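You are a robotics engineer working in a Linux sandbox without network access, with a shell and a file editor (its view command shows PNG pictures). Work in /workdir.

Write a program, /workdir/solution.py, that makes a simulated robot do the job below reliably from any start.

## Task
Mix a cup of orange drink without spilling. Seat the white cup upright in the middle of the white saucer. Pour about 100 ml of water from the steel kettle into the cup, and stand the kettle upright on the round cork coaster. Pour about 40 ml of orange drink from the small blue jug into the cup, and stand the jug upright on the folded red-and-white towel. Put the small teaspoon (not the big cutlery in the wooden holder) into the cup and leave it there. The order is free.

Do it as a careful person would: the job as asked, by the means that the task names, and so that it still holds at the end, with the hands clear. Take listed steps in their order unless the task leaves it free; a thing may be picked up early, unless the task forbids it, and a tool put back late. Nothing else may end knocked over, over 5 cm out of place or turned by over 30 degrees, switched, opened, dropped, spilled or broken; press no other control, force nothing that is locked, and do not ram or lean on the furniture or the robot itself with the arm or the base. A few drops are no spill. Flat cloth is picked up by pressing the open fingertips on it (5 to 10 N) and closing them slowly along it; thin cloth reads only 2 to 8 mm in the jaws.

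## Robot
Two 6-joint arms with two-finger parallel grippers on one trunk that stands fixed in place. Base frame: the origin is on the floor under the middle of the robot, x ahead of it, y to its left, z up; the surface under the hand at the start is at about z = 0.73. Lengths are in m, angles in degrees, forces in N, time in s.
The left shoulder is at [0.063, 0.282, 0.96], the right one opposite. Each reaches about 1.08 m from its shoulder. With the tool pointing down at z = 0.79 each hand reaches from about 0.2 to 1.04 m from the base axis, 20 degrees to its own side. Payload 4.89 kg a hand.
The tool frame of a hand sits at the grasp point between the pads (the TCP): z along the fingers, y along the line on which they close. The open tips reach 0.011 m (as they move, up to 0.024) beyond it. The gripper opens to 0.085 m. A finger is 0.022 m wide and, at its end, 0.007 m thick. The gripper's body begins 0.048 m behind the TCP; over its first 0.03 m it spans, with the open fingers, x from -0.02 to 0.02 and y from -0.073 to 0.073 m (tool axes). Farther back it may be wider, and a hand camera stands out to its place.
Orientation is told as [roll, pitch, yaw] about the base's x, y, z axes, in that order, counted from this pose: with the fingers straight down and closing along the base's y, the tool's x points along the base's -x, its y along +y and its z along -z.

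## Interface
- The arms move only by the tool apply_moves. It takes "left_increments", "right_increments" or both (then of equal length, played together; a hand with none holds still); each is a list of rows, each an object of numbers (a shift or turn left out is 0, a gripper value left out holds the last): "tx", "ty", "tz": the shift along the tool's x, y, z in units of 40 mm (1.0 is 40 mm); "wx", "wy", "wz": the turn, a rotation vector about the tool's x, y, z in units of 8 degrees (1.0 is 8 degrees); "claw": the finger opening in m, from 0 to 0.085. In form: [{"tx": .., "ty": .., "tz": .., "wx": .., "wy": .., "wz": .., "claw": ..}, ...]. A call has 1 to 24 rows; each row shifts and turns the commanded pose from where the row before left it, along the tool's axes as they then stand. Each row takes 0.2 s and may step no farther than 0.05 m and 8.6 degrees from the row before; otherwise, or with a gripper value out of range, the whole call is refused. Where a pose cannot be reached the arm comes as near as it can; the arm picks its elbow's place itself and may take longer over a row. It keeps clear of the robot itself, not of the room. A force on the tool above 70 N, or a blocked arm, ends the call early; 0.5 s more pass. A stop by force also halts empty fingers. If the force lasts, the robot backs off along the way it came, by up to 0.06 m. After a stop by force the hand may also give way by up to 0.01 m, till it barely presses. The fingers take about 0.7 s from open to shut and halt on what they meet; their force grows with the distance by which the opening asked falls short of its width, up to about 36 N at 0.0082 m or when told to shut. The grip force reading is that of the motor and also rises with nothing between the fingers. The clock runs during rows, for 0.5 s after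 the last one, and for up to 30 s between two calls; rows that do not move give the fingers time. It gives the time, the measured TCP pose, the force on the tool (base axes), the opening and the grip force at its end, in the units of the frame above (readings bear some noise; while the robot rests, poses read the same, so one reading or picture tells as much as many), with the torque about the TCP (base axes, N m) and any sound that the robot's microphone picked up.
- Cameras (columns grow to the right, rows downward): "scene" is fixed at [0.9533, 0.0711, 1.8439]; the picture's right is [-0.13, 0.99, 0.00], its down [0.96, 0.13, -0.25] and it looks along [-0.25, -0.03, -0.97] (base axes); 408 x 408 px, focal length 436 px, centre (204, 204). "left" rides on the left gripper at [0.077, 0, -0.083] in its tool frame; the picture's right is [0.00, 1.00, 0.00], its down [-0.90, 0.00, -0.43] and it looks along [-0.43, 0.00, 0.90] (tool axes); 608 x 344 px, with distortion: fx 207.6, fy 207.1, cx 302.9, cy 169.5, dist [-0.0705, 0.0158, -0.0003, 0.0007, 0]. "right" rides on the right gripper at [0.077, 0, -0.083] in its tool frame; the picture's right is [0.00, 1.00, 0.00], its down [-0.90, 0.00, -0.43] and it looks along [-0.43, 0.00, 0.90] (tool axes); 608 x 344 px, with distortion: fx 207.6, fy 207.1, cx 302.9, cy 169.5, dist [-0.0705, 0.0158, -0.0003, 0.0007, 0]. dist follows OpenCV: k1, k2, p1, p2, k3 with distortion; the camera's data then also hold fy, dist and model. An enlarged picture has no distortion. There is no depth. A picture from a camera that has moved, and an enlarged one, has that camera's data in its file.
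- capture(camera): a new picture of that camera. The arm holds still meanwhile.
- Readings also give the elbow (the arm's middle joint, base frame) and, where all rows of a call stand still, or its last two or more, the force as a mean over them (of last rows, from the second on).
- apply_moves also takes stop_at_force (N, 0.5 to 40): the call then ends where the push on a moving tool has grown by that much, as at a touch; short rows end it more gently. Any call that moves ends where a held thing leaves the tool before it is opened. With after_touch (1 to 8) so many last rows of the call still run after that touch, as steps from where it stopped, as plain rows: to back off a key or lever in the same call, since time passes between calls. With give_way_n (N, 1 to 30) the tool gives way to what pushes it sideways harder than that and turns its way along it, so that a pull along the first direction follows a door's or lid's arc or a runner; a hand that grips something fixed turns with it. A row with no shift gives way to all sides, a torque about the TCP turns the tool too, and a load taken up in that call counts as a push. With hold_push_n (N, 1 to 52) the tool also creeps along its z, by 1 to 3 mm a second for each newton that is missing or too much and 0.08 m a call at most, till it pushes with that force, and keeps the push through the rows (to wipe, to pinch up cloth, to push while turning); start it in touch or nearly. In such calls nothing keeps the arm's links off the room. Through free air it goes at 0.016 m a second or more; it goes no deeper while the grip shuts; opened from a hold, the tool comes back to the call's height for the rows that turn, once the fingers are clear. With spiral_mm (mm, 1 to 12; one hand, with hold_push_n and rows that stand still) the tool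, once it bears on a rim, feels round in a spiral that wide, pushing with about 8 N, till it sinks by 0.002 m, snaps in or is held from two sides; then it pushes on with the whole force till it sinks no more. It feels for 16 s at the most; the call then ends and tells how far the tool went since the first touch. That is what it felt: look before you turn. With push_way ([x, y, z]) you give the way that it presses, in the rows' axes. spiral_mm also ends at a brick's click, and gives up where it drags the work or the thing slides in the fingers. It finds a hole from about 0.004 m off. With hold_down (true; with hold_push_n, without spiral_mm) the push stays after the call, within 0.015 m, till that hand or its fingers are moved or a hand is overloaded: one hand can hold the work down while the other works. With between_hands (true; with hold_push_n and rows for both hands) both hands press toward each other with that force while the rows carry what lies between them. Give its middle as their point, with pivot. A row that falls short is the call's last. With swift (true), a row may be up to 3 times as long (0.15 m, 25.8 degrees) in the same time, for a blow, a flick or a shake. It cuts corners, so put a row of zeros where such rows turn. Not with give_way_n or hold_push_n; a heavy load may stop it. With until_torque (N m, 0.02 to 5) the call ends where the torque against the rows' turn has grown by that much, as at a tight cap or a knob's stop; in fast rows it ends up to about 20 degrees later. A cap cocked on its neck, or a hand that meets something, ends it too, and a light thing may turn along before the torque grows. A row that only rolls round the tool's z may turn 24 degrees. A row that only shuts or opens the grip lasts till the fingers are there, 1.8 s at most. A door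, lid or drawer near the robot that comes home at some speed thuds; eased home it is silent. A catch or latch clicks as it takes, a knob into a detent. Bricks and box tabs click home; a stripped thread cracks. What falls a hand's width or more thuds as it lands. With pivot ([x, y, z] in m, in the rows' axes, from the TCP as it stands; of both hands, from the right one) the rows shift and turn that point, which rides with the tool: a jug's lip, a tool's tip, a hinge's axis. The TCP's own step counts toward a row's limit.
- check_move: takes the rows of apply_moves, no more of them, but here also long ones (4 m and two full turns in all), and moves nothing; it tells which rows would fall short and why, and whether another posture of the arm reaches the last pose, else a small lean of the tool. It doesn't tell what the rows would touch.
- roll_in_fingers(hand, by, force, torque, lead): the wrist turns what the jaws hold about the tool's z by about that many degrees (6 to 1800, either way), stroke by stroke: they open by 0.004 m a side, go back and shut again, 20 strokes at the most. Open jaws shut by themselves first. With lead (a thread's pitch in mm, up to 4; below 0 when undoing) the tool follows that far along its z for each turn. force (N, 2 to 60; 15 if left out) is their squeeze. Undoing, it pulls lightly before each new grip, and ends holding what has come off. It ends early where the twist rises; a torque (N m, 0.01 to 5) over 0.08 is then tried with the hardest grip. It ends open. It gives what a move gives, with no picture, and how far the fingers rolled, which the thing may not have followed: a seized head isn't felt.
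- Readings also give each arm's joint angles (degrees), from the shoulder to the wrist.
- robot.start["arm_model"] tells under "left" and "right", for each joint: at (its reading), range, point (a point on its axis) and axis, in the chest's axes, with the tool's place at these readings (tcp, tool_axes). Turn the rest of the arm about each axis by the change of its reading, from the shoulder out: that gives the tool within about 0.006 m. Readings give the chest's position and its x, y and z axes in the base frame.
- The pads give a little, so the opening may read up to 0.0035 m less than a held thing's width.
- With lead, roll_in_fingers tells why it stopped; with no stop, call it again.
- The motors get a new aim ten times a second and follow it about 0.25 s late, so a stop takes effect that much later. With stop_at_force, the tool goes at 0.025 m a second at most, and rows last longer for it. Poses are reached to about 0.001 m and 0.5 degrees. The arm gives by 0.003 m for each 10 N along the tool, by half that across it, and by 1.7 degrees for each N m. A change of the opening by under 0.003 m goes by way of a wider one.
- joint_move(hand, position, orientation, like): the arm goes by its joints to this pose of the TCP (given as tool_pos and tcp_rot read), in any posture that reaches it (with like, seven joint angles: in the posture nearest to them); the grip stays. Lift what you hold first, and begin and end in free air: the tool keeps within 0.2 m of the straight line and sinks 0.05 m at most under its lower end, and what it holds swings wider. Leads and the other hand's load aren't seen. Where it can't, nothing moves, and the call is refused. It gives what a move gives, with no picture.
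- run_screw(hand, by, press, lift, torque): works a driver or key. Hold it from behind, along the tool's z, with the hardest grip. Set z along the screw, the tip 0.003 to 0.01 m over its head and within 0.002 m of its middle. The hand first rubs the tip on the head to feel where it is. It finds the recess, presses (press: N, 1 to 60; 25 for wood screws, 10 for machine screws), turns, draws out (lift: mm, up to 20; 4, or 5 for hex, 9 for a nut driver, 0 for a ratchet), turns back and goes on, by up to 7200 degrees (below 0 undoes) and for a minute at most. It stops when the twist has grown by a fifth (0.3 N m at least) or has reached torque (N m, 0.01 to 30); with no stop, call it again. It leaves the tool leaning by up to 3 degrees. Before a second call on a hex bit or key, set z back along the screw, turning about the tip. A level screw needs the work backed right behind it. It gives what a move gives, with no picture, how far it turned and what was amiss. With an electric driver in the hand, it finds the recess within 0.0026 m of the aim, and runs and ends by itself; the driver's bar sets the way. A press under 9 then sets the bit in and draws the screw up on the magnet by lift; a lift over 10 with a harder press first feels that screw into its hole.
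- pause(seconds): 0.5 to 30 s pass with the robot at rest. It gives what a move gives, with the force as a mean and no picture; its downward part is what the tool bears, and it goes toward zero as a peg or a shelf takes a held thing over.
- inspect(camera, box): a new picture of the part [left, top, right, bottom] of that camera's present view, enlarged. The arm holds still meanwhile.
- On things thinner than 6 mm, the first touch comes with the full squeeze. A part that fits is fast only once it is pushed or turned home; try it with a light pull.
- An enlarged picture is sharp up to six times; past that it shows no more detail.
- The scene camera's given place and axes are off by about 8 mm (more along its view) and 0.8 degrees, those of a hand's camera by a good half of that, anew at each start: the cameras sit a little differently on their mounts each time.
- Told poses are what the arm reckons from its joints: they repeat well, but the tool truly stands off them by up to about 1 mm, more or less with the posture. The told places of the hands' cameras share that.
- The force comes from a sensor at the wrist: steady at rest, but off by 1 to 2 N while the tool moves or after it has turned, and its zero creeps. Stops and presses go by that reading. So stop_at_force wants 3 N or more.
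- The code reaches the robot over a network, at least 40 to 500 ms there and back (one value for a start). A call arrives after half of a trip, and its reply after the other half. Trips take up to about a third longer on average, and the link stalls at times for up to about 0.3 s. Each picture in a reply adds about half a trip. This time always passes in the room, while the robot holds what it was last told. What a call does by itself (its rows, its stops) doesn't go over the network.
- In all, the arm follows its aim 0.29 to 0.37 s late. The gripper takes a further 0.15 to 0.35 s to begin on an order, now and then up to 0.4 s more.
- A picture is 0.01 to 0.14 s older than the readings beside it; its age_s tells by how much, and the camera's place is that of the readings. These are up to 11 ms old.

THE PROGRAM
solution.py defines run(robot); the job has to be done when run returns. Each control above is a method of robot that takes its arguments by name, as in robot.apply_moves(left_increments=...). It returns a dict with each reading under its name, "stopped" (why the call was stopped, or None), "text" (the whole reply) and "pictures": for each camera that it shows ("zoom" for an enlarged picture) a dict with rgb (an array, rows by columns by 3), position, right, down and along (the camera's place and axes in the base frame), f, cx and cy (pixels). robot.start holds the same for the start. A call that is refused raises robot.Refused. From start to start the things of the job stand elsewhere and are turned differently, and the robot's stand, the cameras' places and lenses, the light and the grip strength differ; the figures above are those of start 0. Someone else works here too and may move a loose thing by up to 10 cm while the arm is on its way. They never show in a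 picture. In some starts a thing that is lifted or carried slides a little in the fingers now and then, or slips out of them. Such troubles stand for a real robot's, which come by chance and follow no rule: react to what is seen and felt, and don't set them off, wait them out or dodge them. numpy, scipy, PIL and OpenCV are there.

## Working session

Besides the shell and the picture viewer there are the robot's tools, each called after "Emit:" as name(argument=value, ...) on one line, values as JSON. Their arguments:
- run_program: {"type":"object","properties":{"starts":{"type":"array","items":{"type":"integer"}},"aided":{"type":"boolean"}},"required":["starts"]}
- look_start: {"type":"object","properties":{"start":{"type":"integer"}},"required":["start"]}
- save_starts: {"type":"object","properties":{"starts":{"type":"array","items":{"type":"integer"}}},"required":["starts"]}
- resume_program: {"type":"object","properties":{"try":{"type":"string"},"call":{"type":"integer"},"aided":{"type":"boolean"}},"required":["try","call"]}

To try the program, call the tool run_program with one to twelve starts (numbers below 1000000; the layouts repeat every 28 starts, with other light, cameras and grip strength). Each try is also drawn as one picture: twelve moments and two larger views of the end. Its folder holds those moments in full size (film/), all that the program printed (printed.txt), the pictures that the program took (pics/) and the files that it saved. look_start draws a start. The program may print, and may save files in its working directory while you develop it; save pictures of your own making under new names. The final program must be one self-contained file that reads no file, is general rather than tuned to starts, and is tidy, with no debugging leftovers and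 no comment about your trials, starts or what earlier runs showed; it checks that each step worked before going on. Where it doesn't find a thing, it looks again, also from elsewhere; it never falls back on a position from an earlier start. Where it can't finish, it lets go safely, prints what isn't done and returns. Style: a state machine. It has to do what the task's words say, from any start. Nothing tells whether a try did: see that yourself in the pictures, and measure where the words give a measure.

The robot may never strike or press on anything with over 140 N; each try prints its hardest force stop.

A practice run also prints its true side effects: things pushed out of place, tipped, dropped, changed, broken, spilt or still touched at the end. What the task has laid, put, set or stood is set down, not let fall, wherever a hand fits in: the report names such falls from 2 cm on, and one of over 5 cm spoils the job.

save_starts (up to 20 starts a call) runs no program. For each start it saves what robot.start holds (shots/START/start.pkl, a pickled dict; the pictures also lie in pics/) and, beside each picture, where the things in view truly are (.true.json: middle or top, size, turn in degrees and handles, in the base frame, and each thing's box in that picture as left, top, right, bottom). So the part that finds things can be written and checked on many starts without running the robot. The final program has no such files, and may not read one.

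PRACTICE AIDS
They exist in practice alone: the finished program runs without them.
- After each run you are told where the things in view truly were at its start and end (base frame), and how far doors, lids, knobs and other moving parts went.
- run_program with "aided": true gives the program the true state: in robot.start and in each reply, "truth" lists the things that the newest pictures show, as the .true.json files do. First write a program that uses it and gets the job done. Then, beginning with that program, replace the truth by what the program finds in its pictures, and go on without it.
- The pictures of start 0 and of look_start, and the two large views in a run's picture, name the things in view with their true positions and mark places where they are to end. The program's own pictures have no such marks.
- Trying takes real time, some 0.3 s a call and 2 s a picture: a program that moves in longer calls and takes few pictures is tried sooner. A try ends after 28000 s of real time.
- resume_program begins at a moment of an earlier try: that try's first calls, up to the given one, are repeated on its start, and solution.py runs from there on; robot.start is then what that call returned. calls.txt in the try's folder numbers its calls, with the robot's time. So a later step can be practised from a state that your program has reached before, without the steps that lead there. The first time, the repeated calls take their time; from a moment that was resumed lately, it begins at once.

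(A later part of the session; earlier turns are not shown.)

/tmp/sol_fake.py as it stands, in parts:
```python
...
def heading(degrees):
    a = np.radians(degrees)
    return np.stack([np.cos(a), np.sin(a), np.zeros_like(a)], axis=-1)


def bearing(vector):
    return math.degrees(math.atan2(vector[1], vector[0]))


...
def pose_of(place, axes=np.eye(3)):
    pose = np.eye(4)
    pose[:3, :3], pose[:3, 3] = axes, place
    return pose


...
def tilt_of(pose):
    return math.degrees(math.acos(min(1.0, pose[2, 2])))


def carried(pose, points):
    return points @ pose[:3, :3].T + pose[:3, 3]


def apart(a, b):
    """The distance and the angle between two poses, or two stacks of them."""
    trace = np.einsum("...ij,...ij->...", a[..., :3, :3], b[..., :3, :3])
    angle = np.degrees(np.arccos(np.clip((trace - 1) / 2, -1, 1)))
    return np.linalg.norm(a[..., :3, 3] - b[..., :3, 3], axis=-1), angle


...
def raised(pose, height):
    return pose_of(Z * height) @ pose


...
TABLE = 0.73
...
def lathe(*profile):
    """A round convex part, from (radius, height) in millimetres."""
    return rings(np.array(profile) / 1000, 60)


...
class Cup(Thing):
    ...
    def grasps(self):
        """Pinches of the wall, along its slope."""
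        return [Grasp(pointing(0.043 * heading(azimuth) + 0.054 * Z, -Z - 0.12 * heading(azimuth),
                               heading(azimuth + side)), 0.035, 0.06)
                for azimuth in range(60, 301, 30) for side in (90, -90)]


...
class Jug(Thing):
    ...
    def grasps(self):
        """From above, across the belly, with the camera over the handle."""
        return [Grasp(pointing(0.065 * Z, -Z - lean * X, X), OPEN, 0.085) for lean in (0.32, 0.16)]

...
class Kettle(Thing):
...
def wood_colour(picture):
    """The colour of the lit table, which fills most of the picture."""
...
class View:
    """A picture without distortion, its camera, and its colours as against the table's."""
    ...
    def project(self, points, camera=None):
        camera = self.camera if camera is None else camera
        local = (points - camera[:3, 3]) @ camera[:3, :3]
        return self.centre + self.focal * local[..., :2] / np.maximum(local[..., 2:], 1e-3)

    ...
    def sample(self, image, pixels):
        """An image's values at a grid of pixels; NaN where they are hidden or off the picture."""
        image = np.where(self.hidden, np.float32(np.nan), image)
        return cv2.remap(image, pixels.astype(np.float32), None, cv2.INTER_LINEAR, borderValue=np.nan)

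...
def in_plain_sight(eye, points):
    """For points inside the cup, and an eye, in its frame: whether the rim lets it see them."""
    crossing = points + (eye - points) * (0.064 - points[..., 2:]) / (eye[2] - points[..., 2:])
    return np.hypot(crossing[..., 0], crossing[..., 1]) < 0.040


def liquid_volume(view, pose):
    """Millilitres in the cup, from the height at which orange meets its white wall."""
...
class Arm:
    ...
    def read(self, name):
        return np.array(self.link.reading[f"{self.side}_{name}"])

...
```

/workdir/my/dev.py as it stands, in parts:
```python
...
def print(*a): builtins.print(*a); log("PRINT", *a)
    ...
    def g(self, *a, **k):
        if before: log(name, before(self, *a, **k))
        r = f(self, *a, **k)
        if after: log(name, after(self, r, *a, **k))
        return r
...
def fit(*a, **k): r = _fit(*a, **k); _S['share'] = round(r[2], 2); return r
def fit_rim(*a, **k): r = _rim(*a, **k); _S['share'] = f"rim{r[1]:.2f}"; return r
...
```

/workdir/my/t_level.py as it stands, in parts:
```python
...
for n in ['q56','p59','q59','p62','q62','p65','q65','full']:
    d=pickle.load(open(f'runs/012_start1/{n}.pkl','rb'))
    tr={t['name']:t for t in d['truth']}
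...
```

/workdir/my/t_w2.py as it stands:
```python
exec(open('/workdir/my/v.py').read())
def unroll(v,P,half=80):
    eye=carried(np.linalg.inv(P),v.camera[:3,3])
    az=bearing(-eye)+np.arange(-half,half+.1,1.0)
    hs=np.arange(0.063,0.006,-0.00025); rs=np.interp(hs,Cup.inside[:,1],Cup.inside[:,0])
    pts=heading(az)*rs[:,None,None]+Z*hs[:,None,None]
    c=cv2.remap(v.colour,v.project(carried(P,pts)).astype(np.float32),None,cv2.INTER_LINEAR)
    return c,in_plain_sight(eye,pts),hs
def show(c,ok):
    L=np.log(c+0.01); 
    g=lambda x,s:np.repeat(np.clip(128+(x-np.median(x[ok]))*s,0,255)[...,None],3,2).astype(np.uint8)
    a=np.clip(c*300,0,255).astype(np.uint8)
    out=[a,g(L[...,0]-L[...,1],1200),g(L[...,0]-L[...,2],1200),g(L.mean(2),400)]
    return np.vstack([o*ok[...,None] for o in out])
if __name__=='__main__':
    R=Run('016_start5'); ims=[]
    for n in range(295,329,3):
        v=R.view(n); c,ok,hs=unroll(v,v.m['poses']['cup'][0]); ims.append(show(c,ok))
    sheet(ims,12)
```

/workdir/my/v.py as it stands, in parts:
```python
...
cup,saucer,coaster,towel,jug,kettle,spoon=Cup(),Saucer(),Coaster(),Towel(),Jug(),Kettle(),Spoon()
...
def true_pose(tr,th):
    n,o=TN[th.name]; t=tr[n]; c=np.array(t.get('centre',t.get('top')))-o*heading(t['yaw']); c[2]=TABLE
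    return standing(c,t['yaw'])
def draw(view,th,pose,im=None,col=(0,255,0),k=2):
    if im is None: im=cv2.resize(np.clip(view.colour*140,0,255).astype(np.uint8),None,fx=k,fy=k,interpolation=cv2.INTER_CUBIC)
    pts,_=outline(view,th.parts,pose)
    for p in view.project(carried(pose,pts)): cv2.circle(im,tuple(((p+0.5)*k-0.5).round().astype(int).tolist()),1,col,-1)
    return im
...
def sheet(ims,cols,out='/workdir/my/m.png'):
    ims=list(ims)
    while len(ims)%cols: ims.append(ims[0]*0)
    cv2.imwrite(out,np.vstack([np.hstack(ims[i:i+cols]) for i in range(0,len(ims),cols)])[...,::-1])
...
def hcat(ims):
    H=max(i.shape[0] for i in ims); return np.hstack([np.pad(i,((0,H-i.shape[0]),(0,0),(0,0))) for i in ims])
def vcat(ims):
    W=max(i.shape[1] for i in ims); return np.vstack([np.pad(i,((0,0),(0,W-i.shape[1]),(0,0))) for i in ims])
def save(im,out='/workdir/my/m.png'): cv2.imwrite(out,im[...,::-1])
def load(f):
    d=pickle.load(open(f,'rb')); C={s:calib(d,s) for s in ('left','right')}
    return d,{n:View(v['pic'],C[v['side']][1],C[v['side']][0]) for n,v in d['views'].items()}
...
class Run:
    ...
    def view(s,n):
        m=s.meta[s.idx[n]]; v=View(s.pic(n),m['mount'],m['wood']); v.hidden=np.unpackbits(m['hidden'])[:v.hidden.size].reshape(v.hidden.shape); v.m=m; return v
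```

```bash
cd /workdir; cat > my/t_w3.py <<'E'
exec(open('/workdir/my/t_w2.py').read().split("if __name__")[0])
def prof(view,pose):
    heights = np.arange(Cup.inside[0, 1], 0.06, 0.0002)
    radii = np.interp(heights, Cup.inside[:, 1], Cup.inside[:, 0])
    volumes = np.cumsum(np.pi * radii ** 2) * 0.0002 * 1e6
    eye = carried(np.linalg.inv(pose), view.camera[:3, 3])
    around = heading(bearing(-eye)+np.arange(-70, 71, 2.0))
    shore = around * radii[:, None, None] + Z * heights[:, None, None]
    wet, dry = shore - 0.0010 * around, shore + 0.0010 * around
    tint = view.redness - view.blueness
    w, d = (view.sample(tint, view.project(carried(pose, side))) for side in (wet, dry))
    seen = in_plain_sight(eye, wet) & in_plain_sight(eye, dry)& np.isfinite(w + d)
    drops = np.array([np.median(row[ok]) if ok.sum() >= 15 else 0.0 for row, ok in zip(w - d, seen)])
    return heights,volumes,drops
def rep(n,v,P):
    h,V,d=prof(v,P); i,j=d.argmax(),d.argmin(); k=np.abs(d).argmax()
    far=np.abs(h-h[k])>0.004
    print(n,f'pos {d[i]:.3f} {V[i]:.0f}  neg {d[j]:.3f} {V[j]:.0f}  other {np.abs(d[far]).max():.3f} old {liquid_volume(v,P):.0f}')
R=Run('016_start5')
for n in [78,96,99,102,105,108,111,127,130,226]+list(range(292,340,3)):
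    v=R.view(n); rep(n,v,v.m['poses']['cup'][0])
ims=[]
for run,ns in (('008_start22','p0 p2 p3 q3 p4 q4 p5 q5 p6 q6 p7 q7 p8 q8 full'),('012_start1','q56 p59 q59 p62 q62 p65 q65 full')):
  for i,n in enumerate(ns.split()):
    d=pickle.load(open(f'runs/{run}/{n}.pkl','rb'))
    tr={t['name']:t for t in d['truth']}
    if i==0: wood=wood_colour(d['pic'])
    v=View(d['pic'],np.eye(4),wood); P=raised(true_pose(tr,cup),tr['cup']['centre'][2]-0.032-TABLE); Q,s=fit_rim(v,P,0.012)
    rep(f'{run} {n} {s:.2f}',v,Q)
    if run[2]=='8': c,ok,hs=unroll(v,Q); ims.append(show(c,ok))
sheet(ims[-12:],12)
E
python my/t_w3.py
```

```text
78 pos 0.003 125  neg -0.002 1  other 0.003 old 0
96 pos 0.007 1  neg -0.008 13  other 0.007 old 0
99 pos 0.008 6  neg -0.010 13  other 0.006 old 0
102 pos 0.341 2  neg -0.033 1  other 0.066 old 2
105 pos 0.483 8  neg -0.025 46  other 0.151 old 1
108 pos 1.079 23  neg -0.214 3  other 0.459 old 26
111 pos 2.072 31  neg -0.747 26  other 0.322 old 33
127 pos 2.753 37  neg -0.816 29  other 0.618 old 40
130 pos 1.961 37  neg -0.761 31  other 0.381 old 38
226 pos 1.446 35  neg -0.200 29  other 0.202 old 37
292 pos 1.333 36  neg -0.241 27  other 0.347 old 36
295 pos 1.371 36  neg -0.223 28  other 0.218 old 37
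298 pos 0.843 30  neg -0.036 0  other 0.115 old 1
301 pos 0.764 34  neg -0.116 7  other 0.304 old 0
304 pos 0.482 39  neg -0.307 0  other 0.307 old 4
307 pos 0.040 63  neg -0.111 52  other 0.016 old 0
310 pos 0.015 118  neg -0.070 105  other 0.014 old 0
313 pos 0.016 125  neg -0.066 139  other 0.014 old 0
316 pos 0.014 26  neg -0.062 162  other 0.014 old 0
319 pos 0.015 149  neg -0.066 180  other 0.015 old 0
322 pos 0.016 176  neg -0.067 194  other 0.013 old 0
325 pos 0.014 207  neg -0.067 230  other 0.014 old 0
328 pos 0.011 39  neg -0.015 1  other 0.011 old 0
331 pos 0.016 241  neg -0.023 0  other 0.016 old 0
334 pos 0.086 0  neg -0.088 174  other 0.086 old 0
337 pos 0.076 241  neg -0.097 171  other 0.076 old 0
008_start22 p0 0.79 pos 0.006 4  neg -0.012 1  other 0.006 old 0
008_start22 p2 0.79 pos 0.010 6  neg -0.011 9  other 0.006 old 0
008_start22 p3 0.78 pos 0.005 31  neg -0.015 1  other 0.005 old 0
008_start22 q3 0.78 pos 0.007 12  neg -0.019 2  other 0.007 old 0
008_start22 p4 0.75 pos 0.004 13  neg -0.009 1  other 0.005 old 0
008_start22 q4 0.76 pos 0.009 6  neg -0.011 1  other 0.007 old 0
008_start22 p5 0.72 pos 0.011 16  neg -0.015 1  other 0.011 old 0
008_start22 q5 0.73 pos 0.008 21  neg -0.008 2  other 0.008 old 0
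008_start22 p6 0.74 pos 0.014 5  neg -0.007 0  other 0.008 old 0
008_start22 q6 0.74 pos 0.017 18  neg -0.012 29  other 0.008 old 0
008_start22 p7 0.74 pos 0.010 25  neg -0.007 46  other 0.007 old 0
008_start22 q7 0.72 pos 0.010 55  neg -0.021 84  other 0.010 old 0
008_start22 p8 0.71 pos 0.011 85  neg -0.024 106  other 0.011 old 0
008_start22 q8 0.73 pos 0.012 124  neg -0.026 148  other 0.012 old 0
008_start22 full 0.78 pos 0.018 140  neg -0.061 155  other 0.014 old 0
012_start1 q56 0.92 pos 0.004 166  neg -0.004 5  other 0.004 old 0
012_start1 p59 0.88 pos 0.006 0  neg -0.005 8  other 0.005 old 0
012_start1 q59 0.89 pos 0.877 3  neg -0.019 17  other 0.023 old 3
012_start1 p62 0.88 pos 0.866 5  neg -0.160 0  other 0.021 old 6
012_start1 q62 0.88 pos 0.796 21  neg -0.034 88  other 0.150 old 21
012_start1 p65 0.83 pos 0.765 21  neg -0.036 90  other 0.384 old 23
012_start1 q65 0.84 pos 0.869 35  neg -0.097 0  other 0.326 old 34
012_start1 full 0.90 pos 1.782 39  neg -0.431 32  other 0.046 old 40
```

View /workdir/my/m.png

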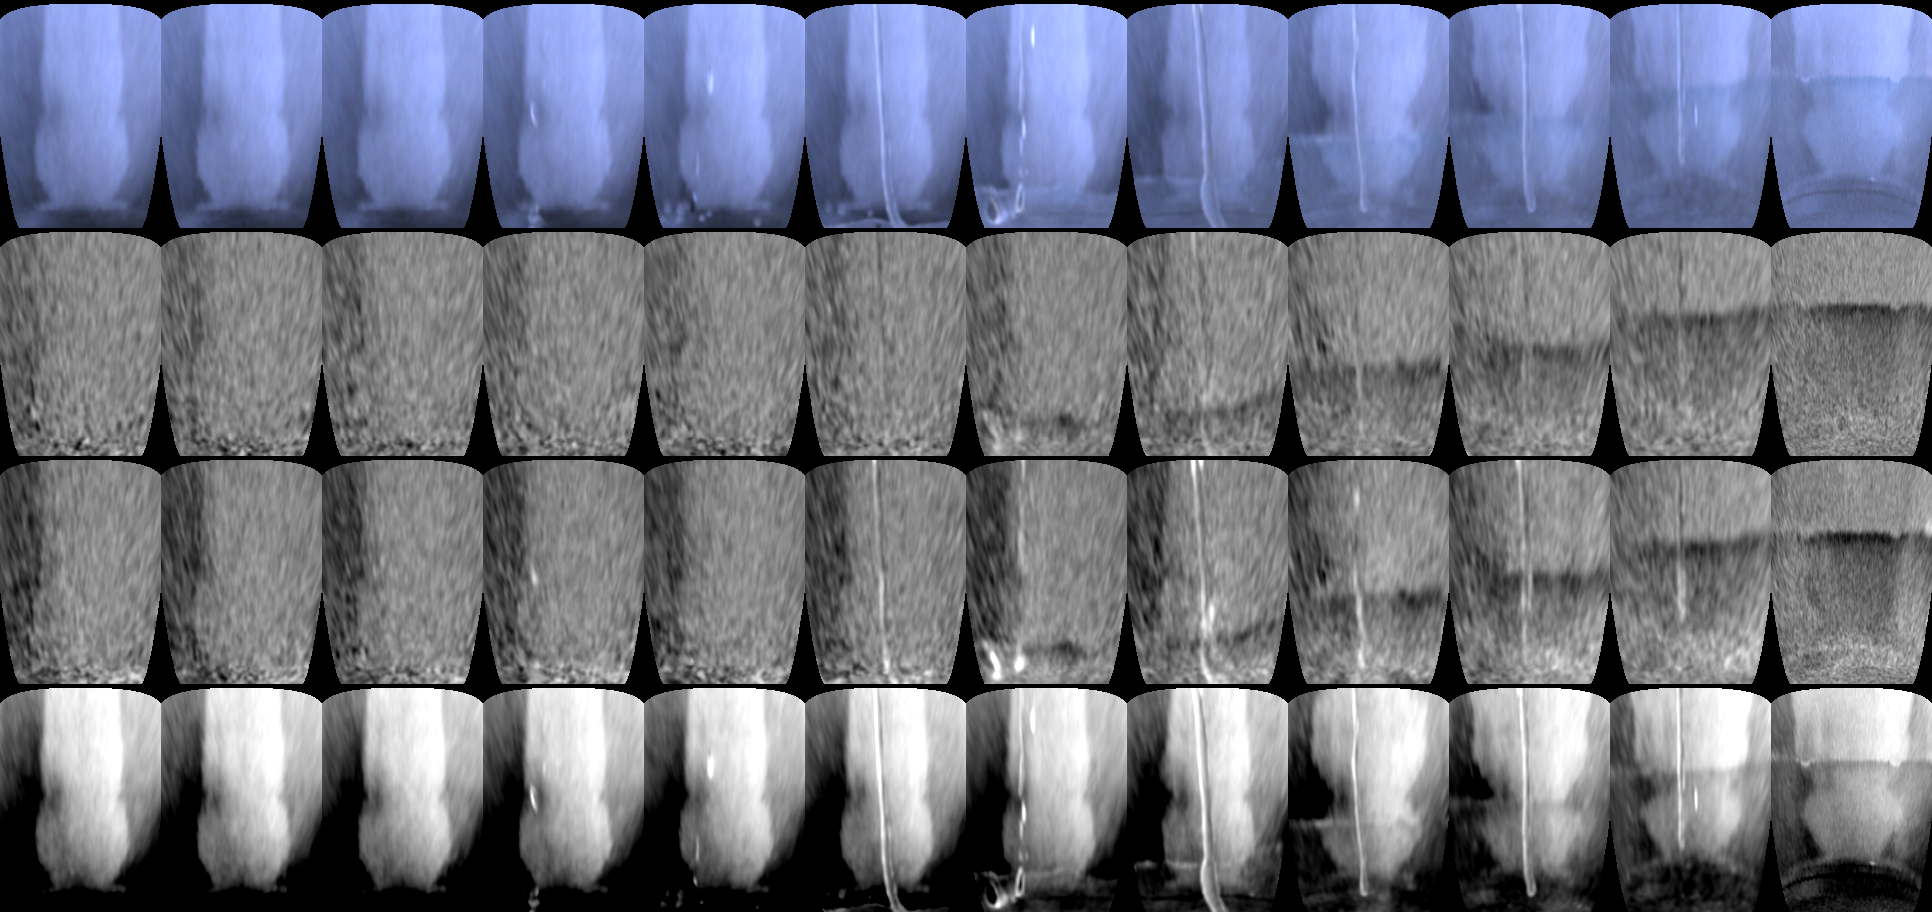

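```bash
cd /workdir; cat > my/t_k.py <<'E'
exec(open('/workdir/my/v.py').read())
R=Run('016_start5')
G0=kettle.grasps()
for m in R.meta:
    if 213<=m['n']<=373 and m['poses']['kettle'][1] and (m['n']<230 or m['n']%9==0):
        T=m['true']['kettle']; g=np.linalg.inv(T)@m['tools']['right']
        g0=min((x.pose for x in G0),key=lambda p:apart(p,g)[1])
        print(m['n'],f'tilt {tilt_of(T):.1f}',(g[:3,3]-g0[:3,3])*1000,Rotation.from_matrix(g[:3,:3]@g0[:3,:3].T).as_rotvec(degrees=True))
ims=[]
for n in (153,220,222,373,477):
    v=R.view(n); T=v.m['true']['kettle']; im=draw(v,kettle,T,k=1); ims.append(im)
for n in (107,):
    v=R.view(n); T=v.m['true']['jug']; im=draw(v,jug,T,k=1); ims.append(im)
save(vcat([hcat(ims[:3]),hcat(ims[3:])]))
E
python my/t_k.py
```

```text
217 tilt 0.0 [-2.03 -0.13  0.1 ] [-0.11 -0.49  3.1 ]
220 tilt 8.4 [-0.87  0.83 -2.63] [-1.28  8.57  4.47]
222 tilt 27.0 [-1.38  1.08 -2.54] [-0.9   9.27  4.18]
224 tilt 45.5 [-0.98  0.43 -2.95] [-0.93 10.36  4.6 ]
225 tilt 45.8 [-0.76  0.43 -3.55] [-0.92 10.68  4.6 ]
226 tilt 45.5 [-0.98  0.43 -2.95] [-0.93 10.36  4.6 ]
228 tilt 47.4 [-1.18  0.45 -3.06] [-0.95 10.66  4.86]
229 tilt 47.4 [-1.2   1.45 -3.06] [-0.95 10.65  4.86]
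234 tilt 48.9 [-0.92  0.47 -3.39] [-0.6   9.29  4.14]
243 tilt 47.7 [-1.89  0.78 -1.34] [-0.39  3.53  2.39]
252 tilt 48.9 [-1.61 -0.41 -0.32] [-0.14  0.38  1.22]
261 tilt 49.6 [-2.05 -0.87  0.31] [ 0.01 -3.3   0.  ]
270 tilt 51.9 [-2.41 -0.08  0.92] [-0.34 -5.54 -0.5 ]
279 tilt 56.6 [-2.47 -0.61  0.66] [-0.45 -5.35 -0.76]
288 tilt 60.6 [-2.81  0.09  0.52] [-0.19 -6.06 -0.69]
297 tilt 65.0 [-2.89 -0.72  0.54] [-0.03 -6.21 -0.97]
306 tilt 67.8 [-3.7  -1.71  0.51] [-0.06 -7.68 -1.45]
315 tilt 69.7 [-3.31 -1.73  3.18] [-8.18 -9.5  -3.12]
324 tilt 72.4 [-1.97 -5.18  4.43] [ -8.13 -11.75   0.96]
333 tilt 77.1 [-2.05 -5.15  3.51] [ -8.2  -11.61   1.03]
342 tilt 80.3 [-1.7  -4.96  3.7 ] [ -8.41 -12.54   1.33]
351 tilt 84.0 [-1.63 -4.67  4.47] [ -7.96 -13.5    1.99]
369 tilt 73.6 [-1.81 -4.26  4.21] [ -7.98 -14.39   2.4 ]
```

View /workdir/my/m.png

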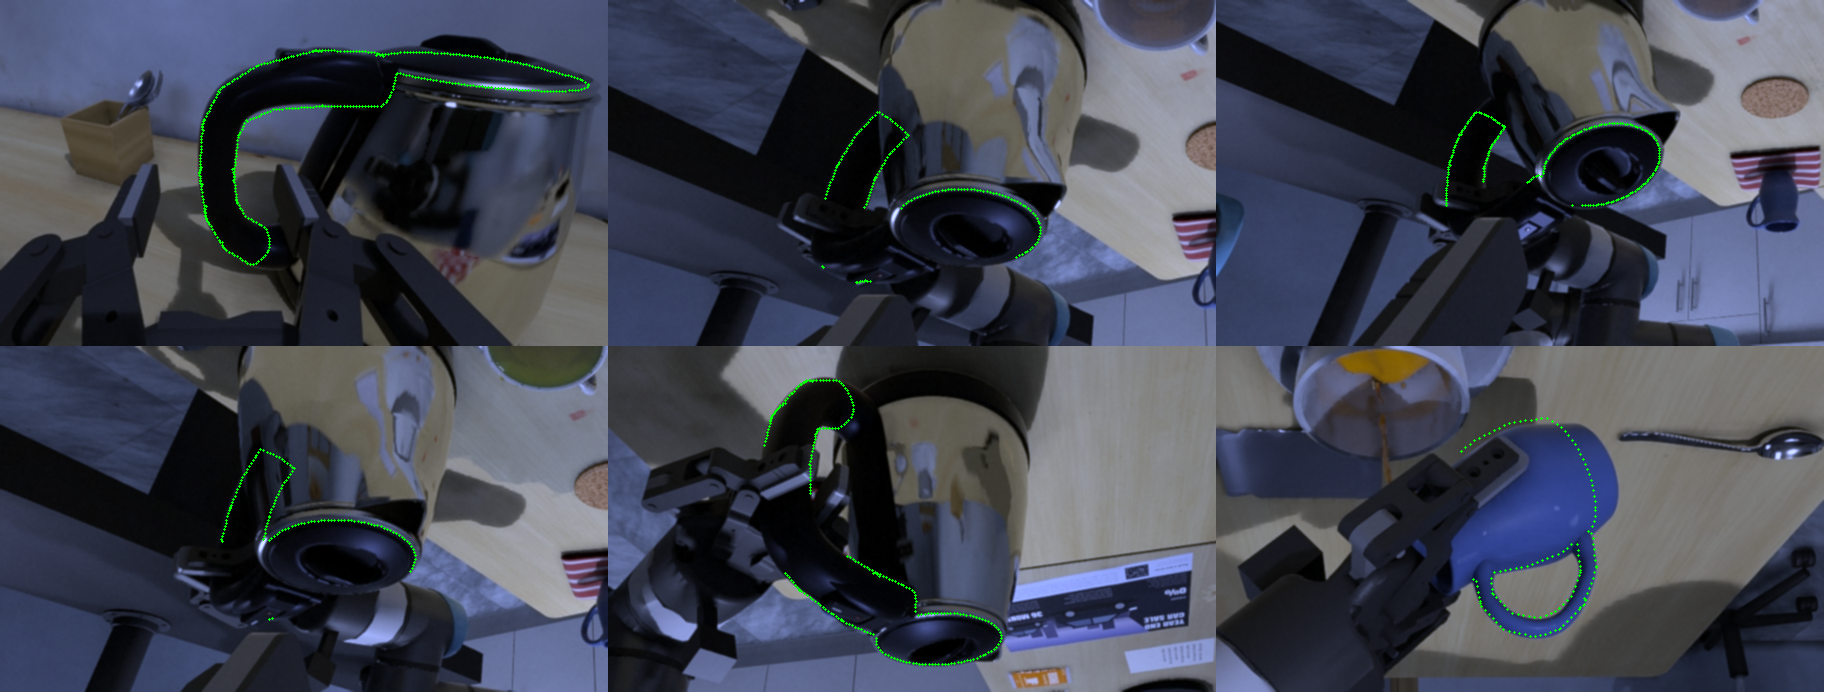

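```bash
cd /workdir; cat > my/t_j.py <<'E'
exec(open('/workdir/my/v.py').read())
R=Run('016_start5')
ns=[72,74,76,83,92,98,101,104,107,114,126,133,138]
V={n:R.view(n) for n in ns}
old=Jug.parts[0]
for base in [(27,0),(29,0),(31,0),(30,1.5)]:
    Jug.parts[0]=lathe(base,(33.5,18),(37,35),(36,55),(29.5,80)); out=[]
    for n in ns:
        v=V[n]; T=v.m['true']['jug']; g=v.m['grasps']['left']
        for fr in ((0.003,0.0005,0.003,0.5,4,0.5),):
            p,_,s=fit(jug,[v],T,fr,pivot=g[:3,3],spans=(0.016,0.008,0.004))
            out.append(f"{s:.2f}/{np.linalg.norm(carried(p,jug.lip)-carried(T,jug.lip))*1000:.0f}/{tilt_of(p)-tilt_of(T):.1f}")
    print(base,' '.join(out))
Jug.parts[0]=lathe((29,0),(33.5,18),(37,35),(36,55),(29.5,80))
sheet([draw(V[n],jug,V[n].m['true']['jug'],k=1) for n in (72,76,98,107,133,138)],3)
v=R.view(153); T=v.m['true']['kettle']; allp=Kettle.parts
for name,parts in (('all',allp),('handle',allp[1:])):
    Kettle.parts=parts; out=[]
    for d in [(0,0),(4,0),(0,4),(10,0),(0,10),(20,0),(-20,0),(0,20),(0,-20),(0,35),(0,-35),(15,15),(50,0)]:
        P=T@pose_of((d[0]/1000,d[1]/1000,0)); p,_,s=fit(kettle,[v],P,(0.004,0.004,0,0,0,0))
        out.append(f"{d}:{s:.2f}/{np.linalg.norm(p[:3,3]-T[:3,3])*1000:.0f}")
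    print(name,' '.join(out))
E
python my/t_j.py
```

```text
(27, 0) 0.84/2/0.3 0.85/3/-0.0 0.85/3/-0.4 0.85/4/-0.9 0.85/3/-0.3 0.85/4/-0.8 0.80/3/-0.8 0.77/3/-1.0 0.79/3/-0.8 0.83/3/-0.5 0.81/3/-0.8 0.65/8/-3.6 0.59/8/-7.6
(29, 0) 0.73/2/0.1 0.71/3/-0.5 0.74/3/-0.7 0.71/4/-1.4 0.70/3/-0.5 0.71/5/-2.0 0.72/5/-1.9 0.71/5/-2.5 0.73/4/-1.9 0.74/5/-1.5 0.75/5/-2.1 0.73/10/-5.0 0.64/13/-9.1
(31, 0) 0.68/2/0.1 0.70/3/-0.4 0.72/3/-0.9 0.68/4/-1.6 0.63/4/-1.3 0.68/8/-3.7 0.68/6/-2.9 0.69/8/-4.0 0.71/7/-3.4 0.71/7/-3.3 0.71/7/-3.5 0.65/11/-5.3 0.58/15/-9.1
(30, 1.5) 0.69/2/0.1 0.70/4/-0.7 0.77/4/-1.0 0.76/5/-1.7 0.72/4/-1.4 0.79/5/-1.9 0.75/4/-1.7 0.75/5/-2.1 0.76/4/-1.4 0.76/4/-1.3 0.79/4/-1.5 0.72/10/-4.7 0.64/13/-8.9
all (0, 0):0.37/4 (4, 0):0.40/3 (0, 4):0.38/4 (10, 0):0.38/4 (0, 10):0.41/3 (20, 0):0.23/10 (-20, 0):0.30/17 (0, 20):0.25/15 (0, -20):0.38/5 (0, 35):0.17/33 (0, -35):0.38/6 (15, 15):0.29/22 (50, 0):0.20/55
handle (0, 0):0.55/1 (4, 0):0.54/2 (0, 4):0.54/1 (10, 0):0.53/3 (0, 10):0.54/1 (20, 0):0.52/3 (-20, 0):0.38/1 (0, 20):0.54/1 (0, -20):0.48/4 (0, 35):0.12/33 (0, -35):0.50/5 (15, 15):0.19/17 (50, 0):0.11/56
```

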